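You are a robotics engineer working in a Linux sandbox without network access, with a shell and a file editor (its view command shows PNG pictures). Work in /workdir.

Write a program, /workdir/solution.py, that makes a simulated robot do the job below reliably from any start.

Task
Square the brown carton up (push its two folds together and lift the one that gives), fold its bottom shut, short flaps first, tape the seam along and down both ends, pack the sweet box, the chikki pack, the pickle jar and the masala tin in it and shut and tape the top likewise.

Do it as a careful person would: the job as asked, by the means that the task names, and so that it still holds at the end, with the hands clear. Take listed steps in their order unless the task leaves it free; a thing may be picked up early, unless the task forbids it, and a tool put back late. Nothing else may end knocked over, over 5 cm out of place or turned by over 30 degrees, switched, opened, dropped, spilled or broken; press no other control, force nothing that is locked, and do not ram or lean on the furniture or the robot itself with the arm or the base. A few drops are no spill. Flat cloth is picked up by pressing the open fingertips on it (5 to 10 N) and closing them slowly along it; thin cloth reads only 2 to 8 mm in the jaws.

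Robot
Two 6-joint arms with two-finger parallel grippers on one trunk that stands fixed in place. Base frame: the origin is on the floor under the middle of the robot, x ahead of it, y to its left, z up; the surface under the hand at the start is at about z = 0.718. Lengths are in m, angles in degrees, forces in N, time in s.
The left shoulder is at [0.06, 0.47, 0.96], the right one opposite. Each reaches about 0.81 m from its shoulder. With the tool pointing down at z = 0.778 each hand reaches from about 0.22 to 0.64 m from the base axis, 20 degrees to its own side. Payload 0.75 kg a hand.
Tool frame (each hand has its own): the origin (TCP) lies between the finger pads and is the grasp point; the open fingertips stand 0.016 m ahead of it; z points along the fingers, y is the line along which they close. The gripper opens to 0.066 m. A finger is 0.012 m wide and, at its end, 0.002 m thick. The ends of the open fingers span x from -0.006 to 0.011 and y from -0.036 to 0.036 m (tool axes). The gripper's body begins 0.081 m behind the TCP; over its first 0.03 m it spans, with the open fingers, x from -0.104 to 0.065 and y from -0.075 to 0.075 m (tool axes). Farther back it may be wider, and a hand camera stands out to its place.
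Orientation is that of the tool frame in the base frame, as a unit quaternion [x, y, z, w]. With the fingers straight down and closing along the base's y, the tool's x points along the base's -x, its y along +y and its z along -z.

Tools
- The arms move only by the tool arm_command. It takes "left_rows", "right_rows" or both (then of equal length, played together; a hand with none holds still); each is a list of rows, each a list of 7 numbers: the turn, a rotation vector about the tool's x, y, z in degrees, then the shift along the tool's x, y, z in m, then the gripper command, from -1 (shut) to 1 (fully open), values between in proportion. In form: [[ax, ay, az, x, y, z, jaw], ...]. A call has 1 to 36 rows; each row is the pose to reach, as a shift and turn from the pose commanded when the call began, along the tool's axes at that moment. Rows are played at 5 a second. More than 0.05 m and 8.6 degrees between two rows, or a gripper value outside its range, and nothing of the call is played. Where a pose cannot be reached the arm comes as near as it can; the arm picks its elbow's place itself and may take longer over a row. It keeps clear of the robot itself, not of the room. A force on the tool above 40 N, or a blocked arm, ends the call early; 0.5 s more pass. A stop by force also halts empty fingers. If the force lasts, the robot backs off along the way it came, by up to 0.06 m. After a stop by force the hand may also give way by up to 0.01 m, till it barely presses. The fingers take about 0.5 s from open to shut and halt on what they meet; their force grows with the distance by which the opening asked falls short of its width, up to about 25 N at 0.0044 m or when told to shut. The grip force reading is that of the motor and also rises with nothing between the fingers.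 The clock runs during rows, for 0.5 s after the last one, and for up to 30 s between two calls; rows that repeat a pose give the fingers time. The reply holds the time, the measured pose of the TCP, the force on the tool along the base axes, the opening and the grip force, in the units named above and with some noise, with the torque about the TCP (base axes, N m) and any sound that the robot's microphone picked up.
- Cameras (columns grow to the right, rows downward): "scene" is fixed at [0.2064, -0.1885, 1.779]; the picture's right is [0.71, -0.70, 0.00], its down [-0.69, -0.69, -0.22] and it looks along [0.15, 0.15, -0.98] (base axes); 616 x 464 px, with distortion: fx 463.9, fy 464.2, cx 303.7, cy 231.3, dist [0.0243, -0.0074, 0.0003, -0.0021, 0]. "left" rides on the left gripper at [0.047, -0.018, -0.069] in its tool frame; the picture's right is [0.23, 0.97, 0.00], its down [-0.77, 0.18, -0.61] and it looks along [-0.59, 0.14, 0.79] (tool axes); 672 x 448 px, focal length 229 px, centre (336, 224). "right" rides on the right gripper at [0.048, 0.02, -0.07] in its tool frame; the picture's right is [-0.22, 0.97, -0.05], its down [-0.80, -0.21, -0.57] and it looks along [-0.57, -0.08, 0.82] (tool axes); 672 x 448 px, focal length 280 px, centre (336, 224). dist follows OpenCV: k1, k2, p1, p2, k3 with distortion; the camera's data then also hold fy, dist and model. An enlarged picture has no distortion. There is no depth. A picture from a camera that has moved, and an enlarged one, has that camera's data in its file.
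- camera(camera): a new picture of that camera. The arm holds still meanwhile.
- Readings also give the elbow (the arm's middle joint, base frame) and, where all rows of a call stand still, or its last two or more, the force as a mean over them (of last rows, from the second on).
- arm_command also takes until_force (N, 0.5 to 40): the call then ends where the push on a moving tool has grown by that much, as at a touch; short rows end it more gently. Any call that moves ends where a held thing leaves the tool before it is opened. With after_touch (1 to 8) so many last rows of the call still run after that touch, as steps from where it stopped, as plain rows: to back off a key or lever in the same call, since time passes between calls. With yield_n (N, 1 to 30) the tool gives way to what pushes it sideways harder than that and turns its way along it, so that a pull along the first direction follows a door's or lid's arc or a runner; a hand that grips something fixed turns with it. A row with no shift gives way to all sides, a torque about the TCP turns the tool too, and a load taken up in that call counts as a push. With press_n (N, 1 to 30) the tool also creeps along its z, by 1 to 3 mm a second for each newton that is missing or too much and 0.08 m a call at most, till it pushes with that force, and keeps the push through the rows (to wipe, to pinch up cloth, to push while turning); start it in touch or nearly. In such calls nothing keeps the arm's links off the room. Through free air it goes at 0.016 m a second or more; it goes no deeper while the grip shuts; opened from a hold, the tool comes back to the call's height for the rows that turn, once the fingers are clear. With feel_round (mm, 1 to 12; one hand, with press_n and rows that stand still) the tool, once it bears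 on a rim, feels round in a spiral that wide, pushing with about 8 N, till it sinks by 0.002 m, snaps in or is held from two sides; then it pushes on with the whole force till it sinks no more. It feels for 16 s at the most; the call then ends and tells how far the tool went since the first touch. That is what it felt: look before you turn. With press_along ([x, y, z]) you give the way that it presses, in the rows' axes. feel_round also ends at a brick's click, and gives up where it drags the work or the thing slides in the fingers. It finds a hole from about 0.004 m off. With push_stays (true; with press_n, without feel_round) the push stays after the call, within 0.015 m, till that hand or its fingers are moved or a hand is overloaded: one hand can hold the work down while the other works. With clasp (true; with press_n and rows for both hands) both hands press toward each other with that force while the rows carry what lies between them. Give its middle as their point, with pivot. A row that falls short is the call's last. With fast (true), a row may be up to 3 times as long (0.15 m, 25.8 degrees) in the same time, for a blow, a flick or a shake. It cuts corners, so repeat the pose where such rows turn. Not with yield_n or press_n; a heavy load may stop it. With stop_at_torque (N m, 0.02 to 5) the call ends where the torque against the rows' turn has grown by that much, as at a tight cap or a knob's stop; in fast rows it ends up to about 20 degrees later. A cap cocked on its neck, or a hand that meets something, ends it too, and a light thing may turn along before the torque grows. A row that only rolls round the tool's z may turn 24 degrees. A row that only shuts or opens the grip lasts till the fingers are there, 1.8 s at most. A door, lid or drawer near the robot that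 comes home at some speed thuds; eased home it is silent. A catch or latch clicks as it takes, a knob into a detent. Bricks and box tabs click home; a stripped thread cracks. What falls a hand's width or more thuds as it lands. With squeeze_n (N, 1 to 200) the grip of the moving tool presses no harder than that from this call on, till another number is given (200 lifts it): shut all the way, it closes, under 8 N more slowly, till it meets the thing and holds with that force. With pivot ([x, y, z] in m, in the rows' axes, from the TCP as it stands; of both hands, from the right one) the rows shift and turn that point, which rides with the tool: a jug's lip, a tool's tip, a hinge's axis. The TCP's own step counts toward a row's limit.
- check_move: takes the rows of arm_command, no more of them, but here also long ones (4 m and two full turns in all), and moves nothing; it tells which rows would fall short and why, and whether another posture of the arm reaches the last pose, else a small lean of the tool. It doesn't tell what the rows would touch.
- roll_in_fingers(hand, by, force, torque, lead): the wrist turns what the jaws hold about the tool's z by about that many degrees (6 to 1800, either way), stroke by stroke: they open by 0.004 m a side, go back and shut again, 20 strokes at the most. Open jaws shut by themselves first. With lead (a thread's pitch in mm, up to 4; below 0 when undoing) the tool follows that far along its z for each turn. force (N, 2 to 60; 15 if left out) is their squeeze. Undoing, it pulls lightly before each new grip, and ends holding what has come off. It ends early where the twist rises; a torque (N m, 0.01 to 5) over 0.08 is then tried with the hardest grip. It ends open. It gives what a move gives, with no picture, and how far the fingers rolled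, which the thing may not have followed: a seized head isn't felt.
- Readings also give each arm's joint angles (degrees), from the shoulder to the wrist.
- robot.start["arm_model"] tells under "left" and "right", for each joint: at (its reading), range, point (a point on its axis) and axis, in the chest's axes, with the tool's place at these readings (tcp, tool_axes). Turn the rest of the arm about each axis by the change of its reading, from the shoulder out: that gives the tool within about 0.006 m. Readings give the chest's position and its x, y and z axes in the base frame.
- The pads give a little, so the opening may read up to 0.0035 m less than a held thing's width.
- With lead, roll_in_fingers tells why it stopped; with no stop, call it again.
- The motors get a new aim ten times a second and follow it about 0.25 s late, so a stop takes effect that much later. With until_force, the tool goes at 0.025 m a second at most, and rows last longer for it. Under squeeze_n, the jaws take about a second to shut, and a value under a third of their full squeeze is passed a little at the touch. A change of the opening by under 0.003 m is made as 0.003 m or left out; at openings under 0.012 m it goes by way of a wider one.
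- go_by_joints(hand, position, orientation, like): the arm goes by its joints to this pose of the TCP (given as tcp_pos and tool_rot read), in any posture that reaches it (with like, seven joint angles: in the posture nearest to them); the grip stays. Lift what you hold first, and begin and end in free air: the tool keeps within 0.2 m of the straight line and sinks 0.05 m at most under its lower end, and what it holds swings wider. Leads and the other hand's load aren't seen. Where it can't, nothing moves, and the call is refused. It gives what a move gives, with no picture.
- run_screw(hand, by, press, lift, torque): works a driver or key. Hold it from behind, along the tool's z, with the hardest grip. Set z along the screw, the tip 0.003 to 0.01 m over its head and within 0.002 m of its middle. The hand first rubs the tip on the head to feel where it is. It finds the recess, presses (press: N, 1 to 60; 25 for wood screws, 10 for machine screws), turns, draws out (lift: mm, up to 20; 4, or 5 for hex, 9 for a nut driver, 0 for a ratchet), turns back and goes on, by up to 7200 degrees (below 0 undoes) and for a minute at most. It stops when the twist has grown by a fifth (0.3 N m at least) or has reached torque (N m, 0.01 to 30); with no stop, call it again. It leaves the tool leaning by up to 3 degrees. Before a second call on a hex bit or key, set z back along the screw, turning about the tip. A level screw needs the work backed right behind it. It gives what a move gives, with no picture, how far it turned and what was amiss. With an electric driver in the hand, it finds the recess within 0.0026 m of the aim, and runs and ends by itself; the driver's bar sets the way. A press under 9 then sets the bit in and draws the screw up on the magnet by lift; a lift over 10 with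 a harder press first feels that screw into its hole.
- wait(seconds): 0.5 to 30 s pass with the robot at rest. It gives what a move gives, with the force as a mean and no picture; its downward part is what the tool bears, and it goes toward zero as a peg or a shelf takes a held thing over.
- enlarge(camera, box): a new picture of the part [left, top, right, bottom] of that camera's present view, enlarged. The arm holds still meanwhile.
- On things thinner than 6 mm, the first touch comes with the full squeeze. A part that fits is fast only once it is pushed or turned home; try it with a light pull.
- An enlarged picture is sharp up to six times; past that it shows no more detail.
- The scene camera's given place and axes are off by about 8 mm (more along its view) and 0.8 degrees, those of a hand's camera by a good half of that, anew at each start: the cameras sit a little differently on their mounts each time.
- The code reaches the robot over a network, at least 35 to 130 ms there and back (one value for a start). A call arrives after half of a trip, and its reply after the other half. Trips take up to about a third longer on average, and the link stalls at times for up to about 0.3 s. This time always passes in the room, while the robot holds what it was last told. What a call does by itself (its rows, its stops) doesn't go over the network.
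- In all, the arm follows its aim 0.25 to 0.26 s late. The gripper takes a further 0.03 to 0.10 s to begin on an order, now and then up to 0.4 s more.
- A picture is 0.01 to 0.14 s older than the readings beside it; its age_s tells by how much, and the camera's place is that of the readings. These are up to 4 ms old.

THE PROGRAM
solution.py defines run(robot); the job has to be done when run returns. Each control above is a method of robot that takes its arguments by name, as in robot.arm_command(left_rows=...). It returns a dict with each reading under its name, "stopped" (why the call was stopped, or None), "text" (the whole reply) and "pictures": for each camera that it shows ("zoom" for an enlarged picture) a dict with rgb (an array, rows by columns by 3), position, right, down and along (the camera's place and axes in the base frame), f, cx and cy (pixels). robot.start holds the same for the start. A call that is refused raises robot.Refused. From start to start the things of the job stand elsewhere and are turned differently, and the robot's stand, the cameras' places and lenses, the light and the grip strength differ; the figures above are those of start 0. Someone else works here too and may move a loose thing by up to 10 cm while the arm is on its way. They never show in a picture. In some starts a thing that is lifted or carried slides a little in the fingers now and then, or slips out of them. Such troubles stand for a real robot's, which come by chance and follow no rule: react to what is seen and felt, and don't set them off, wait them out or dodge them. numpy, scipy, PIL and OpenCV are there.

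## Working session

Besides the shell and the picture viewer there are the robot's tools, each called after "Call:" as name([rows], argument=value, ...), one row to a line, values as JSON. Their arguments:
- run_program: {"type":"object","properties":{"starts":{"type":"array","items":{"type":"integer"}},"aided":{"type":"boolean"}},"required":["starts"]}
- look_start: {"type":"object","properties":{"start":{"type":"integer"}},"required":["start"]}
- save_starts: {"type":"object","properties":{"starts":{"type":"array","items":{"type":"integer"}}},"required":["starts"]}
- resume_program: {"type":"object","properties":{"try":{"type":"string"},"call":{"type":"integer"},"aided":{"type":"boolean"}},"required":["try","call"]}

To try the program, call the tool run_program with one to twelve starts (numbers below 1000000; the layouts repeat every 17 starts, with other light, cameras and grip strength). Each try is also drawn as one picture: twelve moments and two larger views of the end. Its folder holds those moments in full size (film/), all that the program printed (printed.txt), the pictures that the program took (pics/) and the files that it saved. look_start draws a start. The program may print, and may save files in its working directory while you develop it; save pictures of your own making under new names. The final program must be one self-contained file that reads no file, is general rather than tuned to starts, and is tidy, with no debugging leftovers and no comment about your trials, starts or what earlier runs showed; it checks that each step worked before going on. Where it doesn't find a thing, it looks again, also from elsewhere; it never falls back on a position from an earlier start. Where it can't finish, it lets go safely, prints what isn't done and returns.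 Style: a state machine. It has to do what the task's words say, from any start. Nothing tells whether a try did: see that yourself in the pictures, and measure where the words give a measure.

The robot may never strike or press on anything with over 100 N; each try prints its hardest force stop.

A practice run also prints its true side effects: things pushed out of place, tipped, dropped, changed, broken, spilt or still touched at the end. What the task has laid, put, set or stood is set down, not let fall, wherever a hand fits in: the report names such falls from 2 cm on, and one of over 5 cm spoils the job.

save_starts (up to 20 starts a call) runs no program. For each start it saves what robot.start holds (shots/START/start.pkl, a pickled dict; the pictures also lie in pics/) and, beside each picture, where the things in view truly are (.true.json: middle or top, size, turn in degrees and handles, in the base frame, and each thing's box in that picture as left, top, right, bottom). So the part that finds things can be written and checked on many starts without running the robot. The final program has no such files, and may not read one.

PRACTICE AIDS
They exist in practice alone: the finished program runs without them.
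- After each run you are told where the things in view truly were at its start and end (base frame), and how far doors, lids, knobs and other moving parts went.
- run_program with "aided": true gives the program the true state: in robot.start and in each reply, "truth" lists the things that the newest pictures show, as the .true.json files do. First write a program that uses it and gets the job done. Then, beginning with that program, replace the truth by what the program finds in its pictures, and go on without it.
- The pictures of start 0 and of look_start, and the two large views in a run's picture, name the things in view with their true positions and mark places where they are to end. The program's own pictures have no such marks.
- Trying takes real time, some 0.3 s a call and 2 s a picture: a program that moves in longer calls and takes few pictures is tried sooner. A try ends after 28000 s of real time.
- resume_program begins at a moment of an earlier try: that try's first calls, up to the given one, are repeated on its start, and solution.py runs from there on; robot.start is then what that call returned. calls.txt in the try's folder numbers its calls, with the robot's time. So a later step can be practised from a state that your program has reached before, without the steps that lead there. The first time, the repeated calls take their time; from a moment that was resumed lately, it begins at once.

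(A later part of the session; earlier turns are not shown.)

```bash
cd /workdir && cat src/kin.py src/arms.py
```

```text
import copy
import math

import cv2
import numpy as np
from scipy import ndimage, optimize
from scipy.spatial.transform import Rotation

HANDS = ('left', 'right')
SIDE = {'left': 1.0, 'right': -1.0}
EX, EY, EZ = np.eye(3)


# ---------------------------------------------------------------- geometry

def vec(*a):
    return np.array(a, float)


def unit(v):
    v = np.asarray(v, float)
    return v / np.linalg.norm(v)


def sind(a):
    return math.sin(math.radians(a))


def cosd(a):
    return math.cos(math.radians(a))


def wrap(a):
    return (a + 180.0) % 360.0 - 180.0


def heading(v):
    return math.degrees(math.atan2(v[1], v[0]))


def rot(axis, deg):
    return cv2.Rodrigues(unit(axis) * math.radians(deg))[0]


def rotvec(R):
    return Rotation.from_matrix(R).as_rotvec(degrees=True)


def pose(p=(0, 0, 0), R=None):
    T = np.eye(4)
    T[:3, 3] = p
    if R is not None:
        T[:3, :3] = R
    return T


def upright(x, y, z, yaw):
    return pose((x, y, z), rot(EZ, yaw))


def inv(T):
    return pose(-T[:3, :3].T @ T[:3, 3], T[:3, :3].T)


def apply(T, pts):
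    return np.asarray(pts, float) @ T[:3, :3].T + T[:3, 3]


def shifted(T, d):
    return pose(T[:3, 3] + d, T[:3, :3])


def turned(T, point, axis, deg):
    R = rot(axis, deg)
    return pose(point + R @ (T[:3, 3] - point), R @ T[:3, :3])


def axes(z, y):
    """Tool axes with the fingers along z, closing as nearly along y as can be."""
    z = unit(z)
    y = unit(y - z * np.dot(y, z))
    return np.column_stack([np.cross(y, z), y, z])


def placed(R, own, at):
    """The pose with axes R that brings its own point `own` to `at`."""
    return pose(np.asarray(at, float) - R @ np.asarray(own, float), R)


def gap(A, B):
    """Distance and angle between two poses."""
    return np.linalg.norm(A[:3, 3] - B[:3, 3]), np.linalg.norm(rotvec(A[:3, :3].T @ B[:3, :3]))


def blend(A, B, t):
    r = np.radians(rotvec(A[:3, :3].T @ B[:3, :3])) * t
    return pose(A[:3, 3] * (1 - t) + B[:3, 3] * t, A[:3, :3] @ cv2.Rodrigues(r)[0])


# ---------------------------------------------------------------- kinematics

UPPER_ARM, FOREARM, HAND_LEN, ELBOW_SKEW = 0.30594, 0.3, 0.2, 11.31
JOINT_LO = vec(-175, -104, 2, -175, -105, -175)
JOINT_HI = vec(175, 70, 178, 175, 126, 175)


def shoulder(hand):
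    return vec(0.06, 0.47 * SIDE[hand], 0.96)


def forward(hand, q):
    """Tool pose, elbow and wrist for six joint angles."""
    s = SIDE[hand]
    R = rot(EZ, -s * q[0])
    elbow = shoulder(hand) + R @ rot(EY, q[1] + ELBOW_SKEW) @ EZ * UPPER_ARM
    R = R @ rot(EY, q[1] + q[2])
    wrist = elbow + R @ EZ * FOREARM
    R = R @ rot(EZ, -s * q[3]) @ rot(EY, q[4]) @ rot(EZ, -s * q[5])
    return pose(wrist + R @ EZ * HAND_LEN, R), elbow, wrist


def postures(hand, T):
    """The two elbow-up joint solutions for a tool pose (none if it is out of reach)."""
    s = SIDE[hand]
    w = T[:3, 3] - T[:3, 2] * HAND_LEN - shoulder(hand)
    d = np.linalg.norm(w)
    if not 0.05 < d < UPPER_ARM + FOREARM - 1e-4:
        return []
    lift = math.degrees(math.acos((UPPER_ARM ** 2 + d * d - FOREARM ** 2) / (2 * UPPER_ARM * d)))
    bend = 180 - math.degrees(math.acos((UPPER_ARM ** 2 + FOREARM ** 2 - d * d) / (2 * UPPER_ARM * FOREARM)))
    upper = math.degrees(math.atan2(math.hypot(w[0], w[1]), w[2])) - lift
    M = (rot(EZ, heading(w)) @ rot(EY, upper + bend)).T @ T[:3, :3]
    b = math.degrees(math.acos(max(-1.0, min(1.0, M[2, 2]))))
    a, c = heading(M[:2, 2]), heading((-M[2, 0], M[2, 1]))
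    arm = [-s * heading(w), upper - ELBOW_SKEW, bend + ELBOW_SKEW]
    return [vec(*arm, wrap(-s * a), b, wrap(-s * c)), vec(*arm, wrap(180 - s * a), -b, wrap(180 - s * c))]


def slack(q):
    """Degrees to the nearest joint limit."""
    return min((q - JOINT_LO).min(), (JOINT_HI - q).min())


# ---------------------------------------------------------------- the arms

class Trouble(Exception):
    """A step did not go as planned."""


TIP = vec(0.004, 0.0, 0.016)
OPEN = 0.066
TABLE = 0.72
STIFFNESS = vec(220, 160, 400, 55, 120, 23)
PLATFORM = (pose((-0.1, 0, 0.81)), vec(0.28, 0.61, 0.025))


def twist(p):
    return pose(p[:3], cv2.Rodrigues(np.radians(p[3:6]))[0])


def hand_balls(width):
    """Balls (x, y, z, radius) that fill the gripper, in the tool's axes."""
    balls = [(0.054, 0, -0.082, 0.017), (0.03, 0, -0.09, 0.012), (-0.03, 0, -0.1, 0.016), (-0.055, 0, -0.125, 0.018),
             (-0.075, 0, -0.122, 0.026), (-0.097, 0, -0.113, 0.026), (0, 0, -0.125, 0.034), (0, 0, -0.16, 0.034)]
    balls += [(0, y, -0.092, 0.024) for y in (-0.058, -0.03, 0, 0.03, 0.058)]
    finger = [(0.004, 0.001, 0.012, 0.004), (0.004, 0.004, 0.001, 0.008), (0.003, 0.008, -0.013, 0.011),
              (0.01, 0.012, -0.03, 0.011), (-0.007, 0.012, -0.03, 0.011), (0.016, 0.016, -0.053, 0.015), (-0.015, 0.016, -0.055, 0.015)]
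    return np.array(balls + [(x, s * (y + width / 2), z, r) for x, y, z, r in finger for s in (1, -1)])


def box_gap(balls, box):
    """The least distance from balls to a box, given as its pose and half sizes."""
    d = np.abs((balls[:, :3] - box[0][:3, 3]) @ box[0][:3, :3]) - box[1]
    return (np.linalg.norm(np.maximum(d, 0), axis=1) + np.minimum(d.max(1), 0) - balls[:, 3]).min()


def ball_gap(a, b):
    return (np.linalg.norm(a[:, None, :3] - b[:, :3], axis=2) - a[:, None, 3] - b[:, 3]).min()


class Arm:
    """One arm: its readings, how it truly stands, and how it answers a command."""

    def __init__(self, hand):
        self.hand = hand
        self.calibrate(np.zeros(18))
        self.bracket = self.mount = np.eye(4)
        self.jaw = 1.0
        self.way = np.zeros(6)
        self.trim = np.zeros(6)
        self.weight = (0.0, np.zeros(3))
        self.push = (np.zeros(3), TIP)
        self.held = np.zeros((0, 4))
        self.sure = False

    def calibrate(self, p):
        at = pose(shoulder(self.hand))
        self.base, self.zero, self.flange = at @ twist(p[:6]) @ inv(at), p[6:12], twist(p[12:18])

    def read(self, reply):
        h = self.hand
        self.q = np.delete(np.asarray(reply[h + '_joint angles'], float), 2)
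        self.reading = pose(reply[h + '_tcp_pos'], Rotation.from_quat(reply[h + '_tool_rot']).as_matrix())
        self.force = np.asarray(reply.get(h + '_mean force', reply[h + '_wrist_force']), float)
        self.width = reply[h + '_grip_width']

    def tool_at(self, q):
        return self.base @ forward(self.hand, q + self.zero)[0] @ self.flange

    def truly(self, q, reading):
        return self.base @ forward(self.hand, q + self.zero)[0] @ inv(forward(self.hand, q)[0]) @ reading @ self.flange

    @property
    def tool(self):
        """Where the tool truly is."""
        return self.truly(self.q, self.reading)

    @property
    def aim(self):
        """Where the tool is meant to be."""
        return self.tool_at(self.goal)

    def solutions(self, T):
        found = postures(self.hand, inv(self.base) @ T @ inv(self.flange))
        return [q - self.zero for q in found if slack(q - self.zero) > 1.5 and q[2] > 20]

    def follow(self, poses, q):
        """The joint path through poses from q on, or None where the arm can't keep to it."""
        path = []
        for T in poses:
            found = self.solutions(T)
            if not found:
                return None
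            near = min(found, key=lambda s: np.abs(s - q).sum())
            if np.abs(near - q).max() > 45:
                return None
            path.append(q := near)
        return path

    def balls(self, q, width=None):
        T, elbow, wrist = forward(self.hand, q + self.zero)
        own = np.vstack([hand_balls(self.width if width is None else width), self.held])
        links = [(*(elbow + (wrist - elbow) * t), r) for t, r in ((0, 0.055), (0.2, 0.04), (0.4, 0.03), (0.6, 0.035), (0.8, 0.042), (1, 0.042))]
        balls = np.vstack([np.c_[apply(T, own[:, :3]), own[:, 3]], links])
        balls[:, :3] = apply(self.base, balls[:, :3])
        return balls

    def order(self, q):
        """The pose to command so that the soft, rubbing joints come to q, bearing the load and the push."""
        self.way = np.clip(self.way + (q - self.goal) / 0.15, -1, 1)
        self.trim *= math.exp(-np.abs(q - self.goal).max() / 25)
        self.goal = q
        T, elbow, wrist = forward(self.hand, q)
        top, side = shoulder(self.hand), SIDE[self.hand]
        out = rot(EZ, -side * q[0]) @ EX
        fore = unit(wrist - elbow)
        pitch = np.cross(EZ, out)
        lever = out @ (elbow - top + 0.65 * (wrist - elbow) + 0.06 * T[:3, 2])
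        sag = vec(0, 3.7 * lever, 1.0 * out @ (wrist - elbow), 0, 0.2 * out @ T[:3, 2], 0)
        rub = vec(0.14, 0.29 + 2.1 * abs(lever), 0.33, 0.15, 0.25, 0.1)
        joints = zip((-side * EZ, pitch, pitch, -side * fore, rot(fore, -side * q[3]) @ pitch, -side * T[:3, 2]),
                     (top, top, elbow, wrist, wrist, wrist))
        efforts = [(self.weight[0] * EZ, apply(T, self.weight[1])), (self.push[0], apply(T, self.push[1]))]
        torque = np.array([sum(axis @ np.cross(at - point, force) for force, at in efforts) for axis, point in joints])
        return forward(self.hand, q - sag + rub * self.way + self.trim + np.degrees(torque / STIFFNESS))[0]


class Body:
    """Both arms, moved in true base coordinates."""

    def __init__(self, robot):
        self.robot = robot
        self.arms = {h: Arm(h) for h in HANDS}
        self.table = TABLE
        self.things = {}
        self.take(robot.start)
        for arm in self.arms.values():
            self.guess_command(arm)

    def __getitem__(self, hand):
        return self.arms[hand]

    def take(self, reply):
        self.reply = reply
        for arm in self.arms.values():
            arm.read(reply)

    @staticmethod
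    def guess_command(arm):
        arm.goal, arm.way, arm.trim, arm.sure = arm.q, np.zeros(6), np.zeros(6), False
        arm.push = (np.zeros(3), TIP)
        arm.command = arm.order(arm.q)

    def rest(self, seconds=0.5):
        self.take(self.robot.wait(seconds=seconds))

    def play(self, paths, opening=None, **options):
        """Send joint paths of equal length, one row for each posture unless the step is too long."""
        orders = {h: [self[h].command] + [self[h].order(q) for q in path] for h, path in paths.items()}
        rows = {h: [] for h in paths}
        for i in range(len(next(iter(paths.values())))):
            gaps = [gap(o[i], o[i + 1]) for o in orders.values()]
            n = max(1, *(math.ceil(max(d / 0.048, a / 8.3)) for d, a in gaps))
            for h, o in orders.items():
                rows[h] += [blend(o[i], o[i + 1], (k + 1) / n) for k in range(n)]
        count = len(next(iter(rows.values())))
        size = math.ceil(count / math.ceil(count / 36))
        jaws = {h: np.linspace(self[h].jaw, self[h].jaw if opening is None else 2 * opening / OPEN - 1, count + 1)[1:] for h in rows}
        for first in range(0, count, size):
            args = {}
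            for h in rows:
                steps = [inv(self[h].command) @ T for T in rows[h][first:first + size]]
                args[h + '_rows'] = [np.r_[rotvec(D[:3, :3]), D[:3, 3], jaw].tolist() for D, jaw in zip(steps, jaws[h][first:])]
                self[h].jaw = args[h + '_rows'][-1][6]
            self.take(self.robot.arm_command(**args, **options))
            for h in rows:
                self[h].command = rows[h][first:first + size][-1]
            if self.reply['stopped']:
                for h in rows:
                    self.guess_command(self[h])
                    self[h].command = self[h].reading
                raise Trouble('a move was stopped: ' + str(self.reply['stopped']))

    def move(self, left=None, right=None, speed=0.08, spin=30.0, settle=0.0, **options):
        """Straight moves through the given poses, both hands in step."""
        ways = {h: [p] if isinstance(p, np.ndarray) else list(p) for h, p in zip(HANDS, (left, right)) if p is not None}
        legs = max(map(len, ways.values()))
        ways = {h: [self[h].aim] + w + w[-1:] * (legs - len(w)) for h, w in ways.items()}
        poses = {h: [] for h in ways}
        for i in range(legs):
            n = max(1, *(math.ceil(5 * max(d / speed, a / spin) - 0.2) for d, a in (gap(w[i], w[i + 1]) for w in ways.values())))
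            for h, w in ways.items():
                poses[h] += [blend(w[i], w[i + 1], (k + 1) / n) for k in range(n)]
        paths = {h: self[h].follow(p, self[h].goal) for h, p in poses.items()}
        for h, path in paths.items():
            if path is None:
                raise Trouble(f'the {h} hand cannot reach along its path')
        self.play(paths, **options)
        if settle:
            self.settle(*ways, within=settle)

    def settle(self, *hands, within=0.0015):
        """In free air, trim the command until the hands are where they are meant to be."""
        for _ in range(3):
            off = [h for h in hands if gap(self[h].tool, self[h].aim)[0] > within]
            if not off:
                break
            for h in off:
                arm = self[h]
                path = arm.follow([arm.tool], arm.q)
                miss = arm.goal - (path[0] if path and abs(arm.q[4]) > 10 else arm.q)
                arm.way = np.where(np.abs(miss) > 0.12, np.sign(miss), arm.way)
                arm.trim = np.clip(arm.trim + 0.8 * miss * (np.abs(miss) > 0.12), -2, 2)
            self.play({h: [self[h].goal] * 2 for h in off})

    def grip(self, hand, opening, squeeze=200):
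        arm = self[hand]
        arm.jaw = 2 * opening / OPEN - 1
        self.play({hand: [arm.goal] * (3 if squeeze == 200 else 7)}, squeeze_n=squeeze)
        return arm.width

    def press(self, hand, force, at=TIP, rows=3):
        """Lean on what the tool's point `at` touches with about this force, until told otherwise."""
        arm = self[hand]
        arm.push = (np.asarray(force, float), np.asarray(at, float))
        self.play({hand: [arm.goal] * rows})

    def room(self, hand, q, width=None, skip=()):
        """The least distance between the arm in posture q and everything else."""
        balls = self[hand].balls(q, width)
        other = self[HANDS[hand == 'left']]
        gaps = [box_gap(balls, box) for name, box in self.things.items() if name not in skip]
        gaps.append(box_gap(balls, PLATFORM) - 0.005)
        if 'table' not in skip:
            gaps.append((balls[:, 2] - balls[:, 3]).min() - self.table)
        if 'arm' not in skip:
            gaps.append(ball_gap(balls, other.balls(other.goal)) - 0.01)
        return min(gaps)

    def route(self, hand, goal, margin=0.03):
        """Postures between which the arm can swing freely, from where it is to the goal."""
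        start = self[hand].goal
        ends = [(q, min(self.room(hand, q), margin) - 0.003) for q in (start, goal)]

        def free(a, b):
            n = math.ceil(np.abs((b - a) * (1, 1, 1, 0.4, 0.5, 0.4)).max() / 2.5)
            for k in sorted(range(1, n + 1), key=lambda k: -(k & -k)):
                q = a + (b - a) * k / n
                if self.room(hand, q) < min(margin, *(room + 0.0008 * np.abs(q - end).max() for end, room in ends)):
                    return False
            return True

        if free(start, goal):
            return [start, goal]
        rng = np.random.default_rng(0)
        reached = ([[start]], [[goal]])
        for attempt in range(900):
            side = attempt % 2
            way = reached[side][rng.integers(len(reached[side])) if attempt > 60 else 0]
            toward = (goal, start)[side] - way[-1]
            q = way[-1] + toward * rng.uniform(0, 0.7) + rng.normal(0, 1, 6) * vec(10, 8, 10, 15, 15, 15) * min(0.3 + attempt / 80, 2.5)
            q[1] -= rng.uniform(0, 25)
            q = np.clip(q, np.maximum(JOINT_LO + 5, vec(-60, -45, 25, -175, -175, -175)), np.minimum(JOINT_HI - 5, vec(95, 65, 150, 175, 175, 175)))
            if not free(way[-1], q):
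                continue
            reached[side].append(way + [q])
            for rest in sorted(reached[1 - side], key=lambda w: np.abs(w[-1] - q).sum())[:3]:
                if free(q, rest[-1]):
                    whole = (way + [q] + rest[::-1])[::1 - 2 * side]
                    short = [0]
                    while short[-1] < len(whole) - 1:
                        i = short[-1]
                        short.append(next(j for j in range(len(whole) - 1, i, -1) if j == i + 1 or free(whole[i], whole[j])))
                    return [whole[i] for i in short]
        raise Trouble(f'no free way for the {hand} arm')

    def posture_for(self, hand, poses):
        """The joint path through these poses that suits the arm best, or None."""
        arm = self[hand]
        fine = [poses[0]]
        for A, B in zip(poses, poses[1:]):
            d, a = gap(A, B)
            n = max(1, math.ceil(max(d / 0.02, a / 8)))
            fine += [blend(A, B, (k + 1) / n) for k in range(n)]
        paths = [p for p in (arm.follow(fine, q) for q in arm.solutions(poses[0])) if p]
        return min(paths, key=lambda p: np.abs(p[0] - arm.goal).sum() + 2 * abs(p[0][3]), default=None)

    def travel(self, hand, target, then=()):
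        """Go round everything to a pose, in a posture from which the poses in `then` can follow; or to a posture."""
        arm = self[hand]
        if target.ndim == 2:
            path = self.posture_for(hand, [target, *then])
            if path is None:
                raise Trouble(f'the {hand} hand cannot reach its work')
            target = path[0]
        if not arm.sure and self.room(hand, arm.goal) > 0.02:
            T = arm.order(arm.goal)
            self.take(self.robot.go_by_joints(hand=hand, position=T[:3, 3].tolist(), like=np.insert(arm.goal, 2, 0).tolist(),
                                              orientation=Rotation.from_matrix(T[:3, :3]).as_quat().tolist()))
            arm.command, arm.sure = T, True
        stops = self.route(hand, target)
        pace = 0.6 if len(arm.held) else 1.0
        path = []
        for a, b in zip(stops, stops[1:]):
            probes = [forward(hand, a + (b - a) * k / 6)[0] for k in range(7)]
            worst = max(max(d / 0.044, t / 7.8) for d, t in map(gap, probes, probes[1:]))
            n = max(1, math.ceil(max(6 * worst, np.abs(b - a).max() / 10) / pace))
            path += [a + (b - a) * k / n for k in [0.4, *range(1, n), n - 0.3, n]]
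        self.play({hand: path + path[-1:]})
        if np.abs(arm.q - arm.goal).max() > 12 or gap(arm.tool, arm.aim)[0] > 0.025:
            self.guess_command(arm)
            raise Trouble(f'the {hand} arm did not arrive')
```

```bash
cd /workdir && cat src/vis.py src/eyes.py
```

```text
# ---------------------------------------------------------------- shapes

LONG, WIDE, BOARD, FLAP = 0.22, 0.15, 0.0037, 0.0755
LONG_RIM, SHORT_RIM = 0.0557, 0.0518


def block(xs, ys, zs):
    return np.array([(x, y, z) for x in xs for y in ys for z in zs], float)


def drum(radius, zs, centre=(0.0, 0.0), n=28):
    a = np.arange(n) * 2 * math.pi / n
    ring = np.c_[np.cos(a), np.sin(a)] * radius + centre
    return np.vstack([np.c_[ring, np.full(n, z)] for z in zs])


def rounded(xs, ys, zs, radius):
    core = block(*[(lo + radius, hi - radius) for lo, hi in (xs, ys, zs)])
    return np.vstack([core + np.sign(core - core.mean(0)) * unit(d) * radius for d in block((0, 1), (0, 1), (0, 1))[1:]])


def corners(box):
    return apply(box[0], block((-1, 1), (-1, 1), (-1, 1)) * box[1])


def carton_parts(opening=90.0, top=(0, 0, 0, 0), bottom=(0, 0, 0, 0)):
    """The four walls, four top flaps and four bottom flaps, as corner sets.

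    The frame is that of the squared carton: origin in its middle, x along the seam, z to the top.
    The order is +y, +x, -y, -x; the +y wall stays put as the opening angle changes."""
    rise = vec(cosd(opening), -sind(opening), 0) * WIDE
    a, b = vec(-LONG / 2, WIDE / 2, 0), vec(LONG / 2, WIDE / 2, 0)
    folds = [a, b, b + rise, a + rise, a]
    walls, tops, bottoms = [], [], []
    for i in range(4):
        along = unit(folds[i + 1] - folds[i])
        T = pose((folds[i] + folds[i + 1]) / 2, np.column_stack([along, (-along[1], along[0], 0), EZ]))
        half, rim = ((LONG / 2, LONG_RIM), (WIDE / 2, SHORT_RIM))[i % 2]
        walls.append(apply(T, block((-half - 0.0005, half + 0.0005), (0, BOARD), (-rim, rim))))
        leaf = block((0.003 - half, half - 0.003), (-BOARD / 2, BOARD / 2), (0, FLAP))
        for out, angle, up in ((tops, top[i], 1), (bottoms, bottom[i], -1)):
            out.append(apply(T, (leaf @ rot(EX, angle).T + (0, BOARD / 2, rim)) * (1, 1, up)))
    return walls + tops + bottoms


def lying(x, y, yaw, table):
    """The carton's frame when its +y wall lies on the table with its middle at x, y."""
    return pose((x, y, table + BOARD + WIDE / 2), rot(EZ, yaw) @ rot(EX, -90))


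# ---------------------------------------------------------------- pictures

class View:
    """A picture with its camera."""

    def __init__(self, picture):
        self.rgb = np.asarray(picture['rgb']).astype(np.float32)
        self.focal = vec(picture['f'], picture.get('fy', picture['f']))
        self.centre = vec(picture['cx'], picture['cy']) - 0.5
        self.dist = picture.get('dist')
        u, _, vt = np.linalg.svd(np.column_stack([picture[k] for k in ('right', 'down', 'along')]))
        self.given = pose(picture['position'], u @ vt)
        self.pose = self.given
        self.white = np.zeros(2)
        self.hidden = np.zeros(self.rgb.shape[:2], np.uint8)
        logs = np.log(cv2.GaussianBlur(self.rgb, (0, 0), 0.8) + 4.0)
        self.tint = logs[..., :2] - logs[..., 1:]

    def project(self, pts, camera=None):
        c = apply(inv(self.pose if camera is None else camera), pts)
        xy = c[..., :2] / np.maximum(c[..., 2:], 0.004)
        if self.dist is not None:
            k1, k2, p1, p2, k3 = self.dist
            x, y = xy[..., 0], xy[..., 1]
            r = np.minimum(x * x + y * y, 2.0)
            g = 1 + r * (k1 + r * (k2 + r * k3))
            xy = np.stack([x * g + 2 * p1 * x * y + p2 * (r + 2 * x * x),
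                           y * g + p1 * (r + 2 * y * y) + 2 * p2 * x * y], -1)
        return xy * self.focal + self.centre

    def rays(self, px):
        xy = (np.asarray(px, float).reshape(-1, 2) - self.centre) / self.focal
        if self.dist is not None:
            xy = cv2.undistortPoints(xy[:, None], np.eye(3), np.asarray(self.dist, float))[:, 0]
        return np.c_[xy, np.ones(len(xy))] @ self.pose[:3, :3].T

    def hide(self, part, margin=4):
        """Mark what a convex part covers."""
        pts = (part[:, None, None] + (part[:, None] - part[:, None, None]) * np.linspace(0, 0.5, 12)[:, None]).reshape(-1, 3)
        pts = pts[apply(inv(self.pose), pts)[:, 2] > 0.005]
        if len(pts) > 2:
            hull = cv2.convexHull(np.clip(self.project(pts), -2e4, 2e4).astype(np.int32))
            cv2.fillPoly(self.hidden, [hull], 1)
            cv2.polylines(self.hidden, [hull], True, 1, 2 * margin)

    def hide_balls(self, balls):
        for ball, px, own in zip(balls, self.project(balls[:, :3]), apply(inv(self.pose), balls[:, :3])):
            if own[2] > ball[3] and np.abs(px).max() < 3000:
                cv2.circle(self.hidden, px.astype(int), int(self.focal[0] * ball[3] * np.linalg.norm(own) / own[2] ** 2) + 2, 1, -1)

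    def on_level(self, px, z):
        d, o = self.rays(px), self.pose[:3, 3]
        return o + d * ((z - o[2]) / d[:, 2:])


def sample(image, px, outside=0.0):
    px = np.clip(px, -3e4, 3e4).astype(np.float32)
    return cv2.remap(image, px[..., 0], px[..., 1], cv2.INTER_LINEAR, borderMode=cv2.BORDER_CONSTANT, borderValue=outside)


def outline(view, parts, camera, spacing=5.0):
    """Points on the outline of convex parts: the two corners they lie between, how far along, pixel and normal."""
    h, w = view.hidden.shape
    back = inv(camera)
    hulls, found, first = [], [], 0
    for k, part in enumerate(parts):
        depth = apply(back, part)[:, 2]
        px = view.project(part, camera)
        ring = cv2.convexHull(px.astype(np.float32), returnPoints=False)[:, 0]
        side = px[np.roll(ring, -1)] - px[ring]
        length = np.linalg.norm(side, axis=1) + 1e-9
        normal = np.c_[side[:, 1], -side[:, 0]] / length[:, None]
        hulls.append((normal, (normal * px[ring]).sum(1)))
        for i, j, n, size in zip(ring, np.roll(ring, -1), normal, length):
            count = min(int(size / spacing + 0.6), 150)
            if count and min(depth[i], depth[j]) > 0.004:
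                s = (np.arange(count) + 0.5) / count
                t = s * depth[i] / (s * depth[i] + (1 - s) * depth[j])
                found.append(np.c_[np.full((count, 3), (k, first + i, first + j)), t, np.tile(n, (count, 1))])
        first += len(part)
    if not found:
        return np.zeros((0, 2), int), np.zeros((0, 1)), np.zeros((0, 2)), np.zeros((0, 2))
    found = np.vstack(found)
    ends, t, normal = found[:, 1:3].astype(int), found[:, 3:4], found[:, 4:]
    c = np.vstack(parts)
    px = view.project(c[ends[:, 0]] * (1 - t) + c[ends[:, 1]] * t, camera)
    keep = (px > 3).all(1) & (px < (w - 4, h - 4)).all(1)
    for k, (n, c) in enumerate(hulls):
        for out in (0.3, 4.0):
            keep &= (found[:, 0] == k) | (((px + out * normal) @ n.T - c).max(1) > 0)
    return ends[keep], t[keep], px[keep], normal[keep]


def find_edges(view, member, px, normal, reach):
    """Along each normal, the place where the thing's colour ends, and whether there is one."""
    band = 4
    steps = np.arange(-reach - band - 1, reach + band + 2)
    line = px[:, None] + steps[None, :, None] * normal[:, None]
    total = np.cumsum(sample(member, line), 1)
    at = np.arange(band + 1, len(steps) - band - 1)
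    drop = (total[:, at - 1] - total[:, at - 1 - band] - total[:, at + band] + total[:, at]) / band
    blocked = ndimage.maximum_filter1d(sample(view.hidden, line, 1), 2 * band + 1, axis=1)[:, at] > 0
    drop[blocked] = 0
    best = np.argmax(drop * (1 - 0.3 * (steps[at] / reach) ** 2), 1)
    rows = np.arange(len(px))
    fine = steps[at][best][:, None] + np.arange(-3.5, 3.6, 0.5)
    colour = sample(view.rgb, px[:, None] + fine[..., None] * normal[:, None])
    change = np.linalg.norm(colour[:, 2:] - colour[:, :-2], axis=2)
    change = np.maximum(change - 0.6 * change.max(1, keepdims=True), 0) + 1e-6
    offset = (fine[:, 1:-1] * change).sum(1) / change.sum(1)
    return px + offset[:, None] * normal, drop[rows, best] > 0.35, ~blocked[:, reach]


def fit_outline(model, start, spread, sights, reaches=(24, 12, 6, 4), guess=None):
    """Fit a shape's parameters to its outline in some pictures; returns them and the share of the outline that fits.

    sights pairs views with colour maps, and model(p) gives the convex parts and the camera's pose for each."""
    start, spread = np.asarray(start, float), np.asarray(spread, float)
    x = np.zeros(len(start)) if guess is None else (guess - start) / spread
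    for reach in reaches:
        edges, seen = [], 0
        for (view, member), (parts, camera) in zip(sights, model(start + x * spread)):
            ends, t, px, normal = outline(view, parts, camera)
            if len(px):
                px, good, open_to_view = find_edges(view, member, px, normal, reach)
                seen += (good | open_to_view).sum()
                ends, t, px, normal = ends[good], t[good], px[good], normal[good]
            edges.append((view, ends, t, px, normal))
        if sum(len(e[1]) for e in edges) < 8:
            return start, 0.0

        def misses(x):
            found = []
            for (view, ends, t, px, normal), (parts, camera) in zip(edges, model(start + x * spread)):
                c = np.vstack(parts)
                found.append(((view.project(c[ends[:, 0]] * (1 - t) + c[ends[:, 1]] * t, camera) - px) * normal).sum(1))
            return np.concatenate(found)

        x, miss = solve(misses, x, max(0.8, reach / 5))
    return start + x * spread, float((np.abs(miss) < 2.0).sum() / seen)


def solve(misses, x, scale, rounds=3):
    """Robust least squares of misses(x) / scale, with a unit prior on x."""
    for _ in range(rounds):
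        r = misses(x)
        J = np.column_stack([(misses(x + 1e-3 * e) - r) / 1e-3 for e in np.eye(len(x))])
        step = np.zeros(len(x))
        for soft in (4, 2, 1, 1):
            weight = 0.25 / (scale ** 2 + ((r + J @ step) / soft) ** 2)
            step = np.linalg.solve(J.T @ (J * weight[:, None]) + np.eye(len(x)), -J.T @ (weight * r) - x)
        x = x + step
    return x, misses(x)


def ramp(x, lo, hi):
    return np.clip((x - lo) / (hi - lo), 0, 1).astype(np.float32)


def tints(view):
    """How much redder than green, and greener than blue, each pixel is than the table."""
    return np.moveaxis(view.tint - view.white.astype(np.float32), 2, 0)


def filled(view, member):
    """A colour map with the print inside each patch filled in."""
    inside = np.zeros_like(member)
    span = int(0.02 * view.focal[0] / max(view.pose[2, 3] - 0.75, 0.1)) * 2 + 1
    patches = cv2.morphologyEx(cv2.medianBlur((member > 0.5) & (1 - view.hidden), 3), cv2.MORPH_CLOSE, np.ones((span, span)))
    for contour in cv2.findContours(patches, cv2.RETR_EXTERNAL, cv2.CHAIN_APPROX_SIMPLE)[0]:
        cv2.fillPoly(inside, [cv2.convexHull(contour)], 1)
    return np.maximum(member, cv2.erode(inside, np.ones((3, 3))))


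def card_map(view):
    a, b = tints(view)
    return ramp(a + b, 0.2, 0.45) * ramp(b, 0.05, 0.15) * ramp(a, 0.04, 0.12) * ramp(-a, -0.7, -0.55)


def tape_map(view):
    a, b = tints(view)
    return ramp(a, 0.27, 0.34) * ramp(b, 0.3, 0.45) * ramp(-a, -0.7, -0.55)


def red_map(view):
    a, b = tints(view)
    return ramp(a - b, 0.2, 0.45) * ramp(a, 0.3, 0.55) * ramp(b + 0.2 * a, -0.04, 0.02)


def pink_map(view):
    a, b = tints(view)
    return filled(view, ramp(a, 0.25, 0.5) * ramp(-b - 0.2 * a, -0.03, 0.03))


def blue_map(view):
    a, b = tints(view)
    return filled(view, ramp(-a - b, 0.3, 0.6) * ramp(-b, 0.1, 0.2))


def yellow_map(view):
    a, b = tints(view)
    return ramp(b - 2.5 * a, 0.05, 0.3) * ramp(b, 0.45, 0.7) * ramp(a, -0.1, 0.0)


def print_map(view):
    """Where the picture is busy with print."""
    light = np.log(view.rgb.mean(2) + 4)
    strokes = cv2.morphologyEx(light, cv2.MORPH_GRADIENT, np.ones((3, 3))) > 0.25
    return cv2.morphologyEx(strokes.astype(np.float32), cv2.MORPH_CLOSE, cv2.getStructuringElement(cv2.MORPH_ELLIPSE, (25, 25)))


# ---------------------------------------------------------------- looking

REST = vec(-10, -10, 85, 0, 100, 0)
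CELL = 0.004
FLOOR_PLAN = np.stack(np.meshgrid(np.arange(0.1, 1.0, CELL), np.arange(-0.9, 0.8, CELL), indexing='ij'), -1)
FLAT = carton_parts(2.1)
ARM_SPREAD = vec(0.004, 0.004, 0.004, 0.3, 0.3, 0.3, 0.6, 0.6, 0.6, 2.5, 2.5, 2.5, 0.001, 0.001, 0.001, 0.4, 0.4, 0.4)
SCENE_SPREAD = vec(0.008, 0.008, 0.02, 0.8, 0.8, 0.8)
GOODS = {'chikki pack': vec(0.089, 0.0495, 0.028), 'sweet box': vec(0.12, 0.052, 0.036),
         'masala tin': vec(0.052, 0.052, 0.046), 'pickle jar': vec(0.0545, 0.0545, 0.0575)}
GUN_RED = [drum(0.0373, (0.0528, 0.053)), rounded((-0.189, -0.06), (-0.037, -0.016), (0.013, 0.045), 0.004)]
GUN_ROLL = [drum(0.054, (0.005, 0.053))]


def plan_of(view, image, z, outside=0.0, cells=FLOOR_PLAN):
    """A picture laid out on the floor plan, for things at the height z."""
    return sample(image, view.project(np.dstack([cells, np.full(cells.shape[:2], z)])), outside)


def vote(views, colour, *heights):
    """For each cell of the floor plan, from -1 to 1, whether a column of this colour stands on it."""
    total = 0.0
    for view in views:
        signed = (2 * colour(view) - 1) * (1 - view.hidden)
        total = total + np.min([plan_of(view, signed, z) for z in heights], 0)
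    return np.clip(total, -1, 1).astype(np.float32)


def best_place(layers, yaws):
    """The x, y, yaw and score at which footprints best cover their votes; a footprint is a set of corners."""
    best = (0.0, 0.0, 0.0, -1.0)
    n = math.ceil(max(np.linalg.norm(shape[:, :2], axis=1).max() for _, shape in layers) / CELL)
    for yaw in yaws:
        score, area = 0.0, 0.0
        for votes, shape in layers:
            stamp = np.zeros((2 * n + 1, 2 * n + 1), np.float32)
            cells = (shape @ rot(EZ, yaw).T)[:, 1::-1] / CELL + n
            cv2.fillPoly(stamp, [cv2.convexHull(cells.round().astype(np.int32))], 1)
            score, area = score + cv2.filter2D(votes, -1, stamp, borderType=cv2.BORDER_CONSTANT), area + stamp.sum()
        score = cv2.GaussianBlur(score / area, (0, 0), 1)
        if score.max() > best[3]:
            best = (*FLOOR_PLAN.reshape(-1, 2)[score.argmax()], float(yaw), float(score.max()))
    return best


def finger_parts(width):
    """Each finger's wedge and root, in the tool's axes."""
    tip = block((-0.00107, 0.0093), (0, 0.0005), (0.016,))
    middle = block((-0.0165, 0.0204), (0.004, 0.0211), (-0.034,))
    root = block((-0.028, 0.028), (0.007, 0.0265), (-0.057, -0.07))
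    return [(np.vstack([end, middle]) + (0, width / 2, 0)) * (1, s, 1) for end in (tip, root) for s in (1, -1)]


class Eyes:
    """The three cameras, and what is known of how they and the arms truly stand."""

    def __init__(self, body):
        self.body = body
        self.series = []
        self.inside = FLOOR_PLAN[..., 0] - 0.17
        pictures = body.robot.start['pictures']
        self.whole = View(pictures['scene'])
        self.whites = {name: np.zeros(2) for name in pictures}
        for h in HANDS:
            body[h].bracket = body[h].mount = inv(body[h].reading) @ View(pictures[h]).given
        self.adopt(np.r_[np.zeros(42), TABLE])

    def shot(self, camera):
        return self.prepare(camera, self.body.robot.camera(camera=camera)['pictures'][camera])

    def zoom(self, at, half):
        """An enlarged scene picture that reaches `half` metres round a point."""
        size = vec(*self.whole.hidden.shape[::-1])
        span = size * min(half * self.whole.focal[1] / apply(inv(self.whole.pose), at)[2] / size[1], 0.5)
        middle = np.clip(self.whole.project(at), span, size - span)
        box = np.r_[middle - span, middle + span].round().astype(int).tolist()
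        return self.prepare('scene', self.body.robot.enlarge(camera='scene', box=box)['pictures']['zoom'])

    def prepare(self, camera, picture):
        view = View(picture)
        view.camera, view.white = camera, self.whites[camera]
        view.arms = {h: (arm.q, view.given @ inv(arm.bracket) if h == camera else arm.reading, arm.width)
                     for h, arm in self.body.arms.items()}
        self.mask(view)
        return view

    def pose_of(self, view):
        if view.camera == 'scene':
            return self.fix @ view.given
        arm = self.body[view.camera]
        return arm.truly(*view.arms[view.camera][:2]) @ arm.mount

    def mask(self, view):
        """Place the camera and mark what the robot and its stand hide from it."""
        view.pose = self.pose_of(view)
        view.hidden[:] = 0
        view.hide(apply(PLATFORM[0], block((-1, 1), (-1, 1), (-1, 1)) * (PLATFORM[1] + 0.005)))
        for h, (q, reading, width) in view.arms.items():
            arm = self.body[h]
            if h == view.camera:
                for part in finger_parts(width):
                    view.hide(apply(arm.truly(q, reading), part))
            else:
                upper = np.linspace(shoulder(h) - 0.08 * EZ, forward(h, q)[1], 8)
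                view.hide_balls(np.vstack([arm.balls(q, width), np.c_[upper, np.full(8, 0.055)]]))

    def viewpoints(self, hand, target, near, far, count=60):
        """Free postures from which the hand's camera sees the target."""
        arm, rng, found = self.body[hand], np.random.default_rng(1), []
        for _ in range(2500):
            away = rot(EZ, rng.uniform(-180, 180)) @ rot(EY, rng.uniform(0, 55)) @ EZ
            R = axes(-away, rot(EZ, rng.uniform(-180, 180)) @ EX) @ rot(EY, 20)
            eye = target + away * rng.uniform(near, far)
            if box_gap(np.c_[np.linspace(target, eye, 12), np.zeros(12)], PLATFORM) < 0.06:
                continue
            found += [q for q in arm.solutions(placed(R, arm.mount[:3, 3], eye))
                      if slack(q) > 10 and 30 < q[2] < 135 and abs(q[4]) > 15 and abs(q[3]) < 100 and self.body.room(hand, q) > 0.04]
            if len(found) >= count:
                break
        return found

    def balance(self, views, flat=None):
        """Take the colour of the table round the flat carton as the camera's white."""
        bare = (np.abs(FLOOR_PLAN - (0.45, -0.1)) < (0.2, 0.5)).all(2)
        if flat is not None:
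            own = (FLOOR_PLAN - flat[:2]) @ rot(EZ, flat[2])[:2, :2] - (WIDE / 2, 0)
            bare &= (np.abs(own) > (0.23, 0.17)).any(2)
        tints = [plan_of(v, v.tint, self.body.table)[bare & (plan_of(v, v.hidden, self.body.table, 1) == 0)] for v in views]
        self.whites[views[0].camera][:] = np.median(np.vstack(tints), 0)

    def fit_mount(self, hand, views):
        """Find the camera's seat on the hand from the fingers, which stay put while the room behind them changes."""
        arm, view = self.body[hand], copy.copy(views[0])
        view.rgb = np.mean([v.rgb for v in views], 0)
        light = cv2.GaussianBlur(view.rgb.max(2), (0, 0), 0.8)
        dark = -1.2 * np.log(light + 10)
        wedges = finger_parts(view.arms[hand][2])[:2]
        view.pose, view.hidden = arm.bracket, np.zeros_like(view.hidden)
        for wedge in wedges:
            view.hide(np.vstack([wedge[:4], 0.28 * wedge[:4] + 0.72 * wedge[4:]]), 40)
        view.hidden = 1 - view.hidden
        p, share = fit_outline(lambda p: [(wedges, arm.bracket @ twist(p))], np.zeros(6), (0.004, 0.004, 0.009, 0.3, 0.3, 0.3),
                               [(view, dark)], (36, 24, 12, 6, 4))
        arm.mount = arm.bracket @ twist(p)
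        return share

    def find_flat(self, views):
        """The flat carton's x, y and yaw, roughly."""
        z = self.body.table + 0.008
        x, y, yaw, score = best_place([(vote(views, card_map, z), block((-0.187, 0.187), (-0.131, 0.131), (0,)))], range(-180, 0, 3))
        if score < 0.3:
            raise Trouble('the flat carton is not in sight')
        return vec(x - cosd(yaw) * WIDE / 2, y - sind(yaw) * WIDE / 2, yaw)

    def calibrate(self, views, flat):
        """Fit the arms, the scene camera and the table's height to the flat carton's outline, in these and all earlier views."""
        series = self.series + [(views, flat)]
        sights = [(v, card_map(v)) for group, _ in series for v in group]

        def model(p):
            self.adopt(p[:43])
            return [(FLAT, inv(lying(*at, p[42])) @ self.pose_of(v)) for (group, _), at in zip(series, p[43:].reshape(-1, 3)) for v in group]

        places = np.concatenate([at for _, at in series])
        start = np.r_[np.zeros(42), TABLE, places]
        spread = np.r_[ARM_SPREAD, ARM_SPREAD, SCENE_SPREAD, 0.015, (0.03, 0.03, 4) * len(series)]
        known = self.known
        p = np.r_[known, places]
        for reaches in ((12,) if self.series else (70, 45, 28), (16, 9, 5, 4)):
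            p, share = fit_outline(model, start, spread, sights, reaches, p)
            self.adopt(p[:43])
            for view, _ in sights:
                self.mask(view)
        if share < 0.75:
            self.adopt(known)
            raise Trouble('the cameras do not agree on the flat carton')
        self.series = [(group, at) for (group, _), at in zip(series, p[43:].reshape(-1, 3))]
        self.dbg = p, share
        return p[-3:]

    def adopt(self, known):
        self.known = known
        for h, own in zip(HANDS, (known[:18], known[18:36])):
            self.body[h].calibrate(own)
        self.fix = self.whole.given @ twist(known[36:42]) @ inv(self.whole.given)
        self.body.table = known[42]

    def find_table(self, view):
        """How far each cell of the floor plan lies inside the table's front and left edges and inside the picture."""
        z = self.body.table
        light = plan_of(view, view.rgb.mean(2), z)
        slopes = np.stack(np.gradient(cv2.GaussianBlur(light / np.percentile(light, 90), (0, 0), 1)), -1)
        slopes *= cv2.erode(1 - plan_of(view, view.hidden, z, 1), np.ones((7, 7)))[..., None]
        x, y = np.moveaxis(FLOOR_PLAN, 2, 0)

        def edge(facing, zone):
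            out = vec(cosd(facing), sind(facing))
            lines = np.bincount((FLOOR_PLAN[zone] @ out * 1000 + 1000.5).astype(int), np.clip(-slopes[zone] @ out, -0.1, 0.1))
            lines = ndimage.gaussian_filter1d(lines, 4)
            return lines.max(), out, np.argmax(lines > 0.7 * lines.max()) / 1000 - 1

        edges = max(([edge(180 + yaw, (x < 0.4) & (np.abs(y) < 0.5)), edge(90 + yaw, (y > 0.25) & (np.abs(x - 0.55) < 0.25))]
                     for yaw in np.arange(-25, 25, 0.5)), key=lambda pair: pair[0][0] + pair[1][0])
        limits = [at - FLOOR_PLAN @ out for strength, out, at in edges if strength > 0.3]
        self.inside = np.min([x - 0.17, ndimage.distance_transform_edt(light > 0) * CELL, *limits], 0)

    def find_leaflet(self, view):
        """The box round the leaflet's leaning board: roughly by its print, then by its lower and side edges."""
        z = self.body.table
        strips = [(vote([view], print_map, z + 0.265 * t), block((-0.21, 0.21), (0.193 * t - 0.024, 0.193 * t + 0.024), (0,)))
                  for t in (0.1, 0.37, 0.63, 0.9)]
        x, y, yaw, score = best_place(strips, range(-130, -49, 3))
        if score < 0.2:
            raise Trouble('the leaflet is not in sight')
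        light = np.where(view.hidden, np.nan, np.log(cv2.GaussianBlur(view.rgb.mean(2), (0, 0), 0.8) + 4)).astype(np.float32)
        sides = np.array([np.linspace(a, b, 30) for a, b in (((-0.2, 0, 0), (0.2, 0, 0)), ((-0.21, 0, 0), (-0.21, 0.3, 0)), ((0.21, 0, 0), (0.21, 0.3, 0)))])
        inward = vec(EY, EX, -EX)[:, None] * 0.003
        shifts = block(*[np.arange(-0.05, 0.05, 0.003)] * 2, (0,))
        best = (-1.0, None)
        for turn in range(-15, 16):
            board = upright(x, y, z, yaw + turn) @ pose(R=rot(EX, 54))
            within, beyond = (sample(light, view.project(apply(board, p.reshape(-1, 3)) + shifts[:, None]), np.nan) for p in (sides + inward, sides - inward))
            score = np.clip(np.nan_to_num(within - beyond), -0.1, 0.1).mean(1)
            if score.max() > best[0]:
                best = (score.max(), shifted(board, shifts[score.argmax()]))
        return best[1] @ pose((0, 0.164, -0.05)), vec(0.215, 0.17, 0.05)

    def find_gun(self, views):
        """The frame of the tape gun as it lies on the table, or None."""
        z = self.body.table
        layers = [(vote(views, lambda v: np.maximum(red_map(v), tape_map(v)), z + 0.053), GUN_ROLL[0]),
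                  (vote(views, red_map, z + 0.053), GUN_RED[0]), (vote(views, red_map, z + 0.02, z + 0.04), GUN_RED[1])]
        *start, score = best_place(layers, range(-180, 180, 5))
        p, share = fit_outline(lambda p: [(GUN_RED, inv(upright(p[0], p[1], z, p[2])) @ v.pose) for v in views],
                               start, (0.01, 0.01, 5), [(v, red_map(v)) for v in views], (14, 8, 4))
        self.dbg = score, share
        return upright(p[0], p[1], z, p[2]) if score > 0.35 and share > 0.5 else None

    def find_good(self, name, view):
        """The box round one of the goods as it stands on the table, or None."""
        z, size = self.body.table, GOODS[name]
        if name == 'masala tin':
            return self.find_tin(view)
        if name == 'pickle jar':
            colour, shape, yaws, tall = yellow_map, drum(0.482, (0.77, 0.97)) * size, (0,), 0.001
        else:
            colour, yaws, tall = pink_map if name == 'sweet box' else blue_map, range(0, 180, 6), 0.025
            shape = rounded(*(size[:, None] * ((-0.5, 0.5), (-0.5, 0.5), (0, 1))), 0.002)
        votes = np.where(self.inside >= 0, vote([view], colour, z + shape[:, 2].min(), z + shape[:, 2].max()), np.float32(-1))
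        *start, score = best_place([(votes, shape)], yaws)
        p, share = fit_outline(lambda p: [([shape * p[3] * (1, 1, p[4])], inv(upright(p[0], p[1], z, p[2])) @ view.pose)],
                               (*start, 1, 1), (0.01, 0.01, 6, 0.05, tall), [(view, colour(view))], (16, 9, 5, 4))
        size = size * p[3] * (1, 1, p[4])
        self.dbg = score, share
        return (upright(p[0], p[1], z + size[2] / 2, p[2]), size / 2) if score > 0.1 and share > 0.5 else None

    def find_tin(self, view):
        """The tin's lid has the table's colour: seek a sharp ring round a plain, colourless disc."""
        cells, step = cv2.resize(FLOOR_PLAN[15:190, 100:390], None, fx=2.5, fy=2.5), CELL / 2.5
        tall = GOODS['masala tin'][2]
        z = self.body.table + tall
        gx, gy = np.gradient(np.log(plan_of(view, cv2.GaussianBlur(view.rgb.mean(2), (0, 0), 0.6), z, 0, cells) + 4))
        grain = (gx + 1j * gy) ** 2 / (gx * gx + gy * gy + 0.012 ** 2)
        bare = copy.copy(view)
        bare.hidden = view.hidden | (np.hypot(*tints(view)) > 0.25)
        for name, box in self.body.things.items():
            if name in ('leaflet', 'chikki pack'):
                bare.hide(corners(box))
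        plain = cv2.blur((1.0 - plan_of(bare, bare.hidden, z, 1, cells)) * (np.hypot(gx, gy) < 0.06), (19, 19))
        plain *= cv2.resize(self.inside[15:190, 100:390], None, fx=2.5, fy=2.5) >= 0
        round_about = np.add.outer(np.arange(-21, 22), 1j * np.arange(-21, 22)) * step
        best = (0.0,)
        for radius in np.arange(0.0225, 0.029, 0.001):
            ring = np.exp(-((np.abs(round_about) - radius) / 0.0013) ** 2)
            ring = ring / ring.sum() * np.exp(2j * np.angle(round_about))
            score = (cv2.filter2D(grain.real, -1, ring.real) + cv2.filter2D(grain.imag, -1, ring.imag)) * plain
            best = max(best, (score.max(), radius + 0.0005, *cells.reshape(-1, 2)[score.argmax()]))
        self.dbg = best[0], score[np.linalg.norm(cells - best[2:], axis=2) > 0.05].max()
        return (pose((*best[2:], z - tall / 2)), vec(best[1], best[1], tall / 2)) if best[0] > 0.4 else None
```

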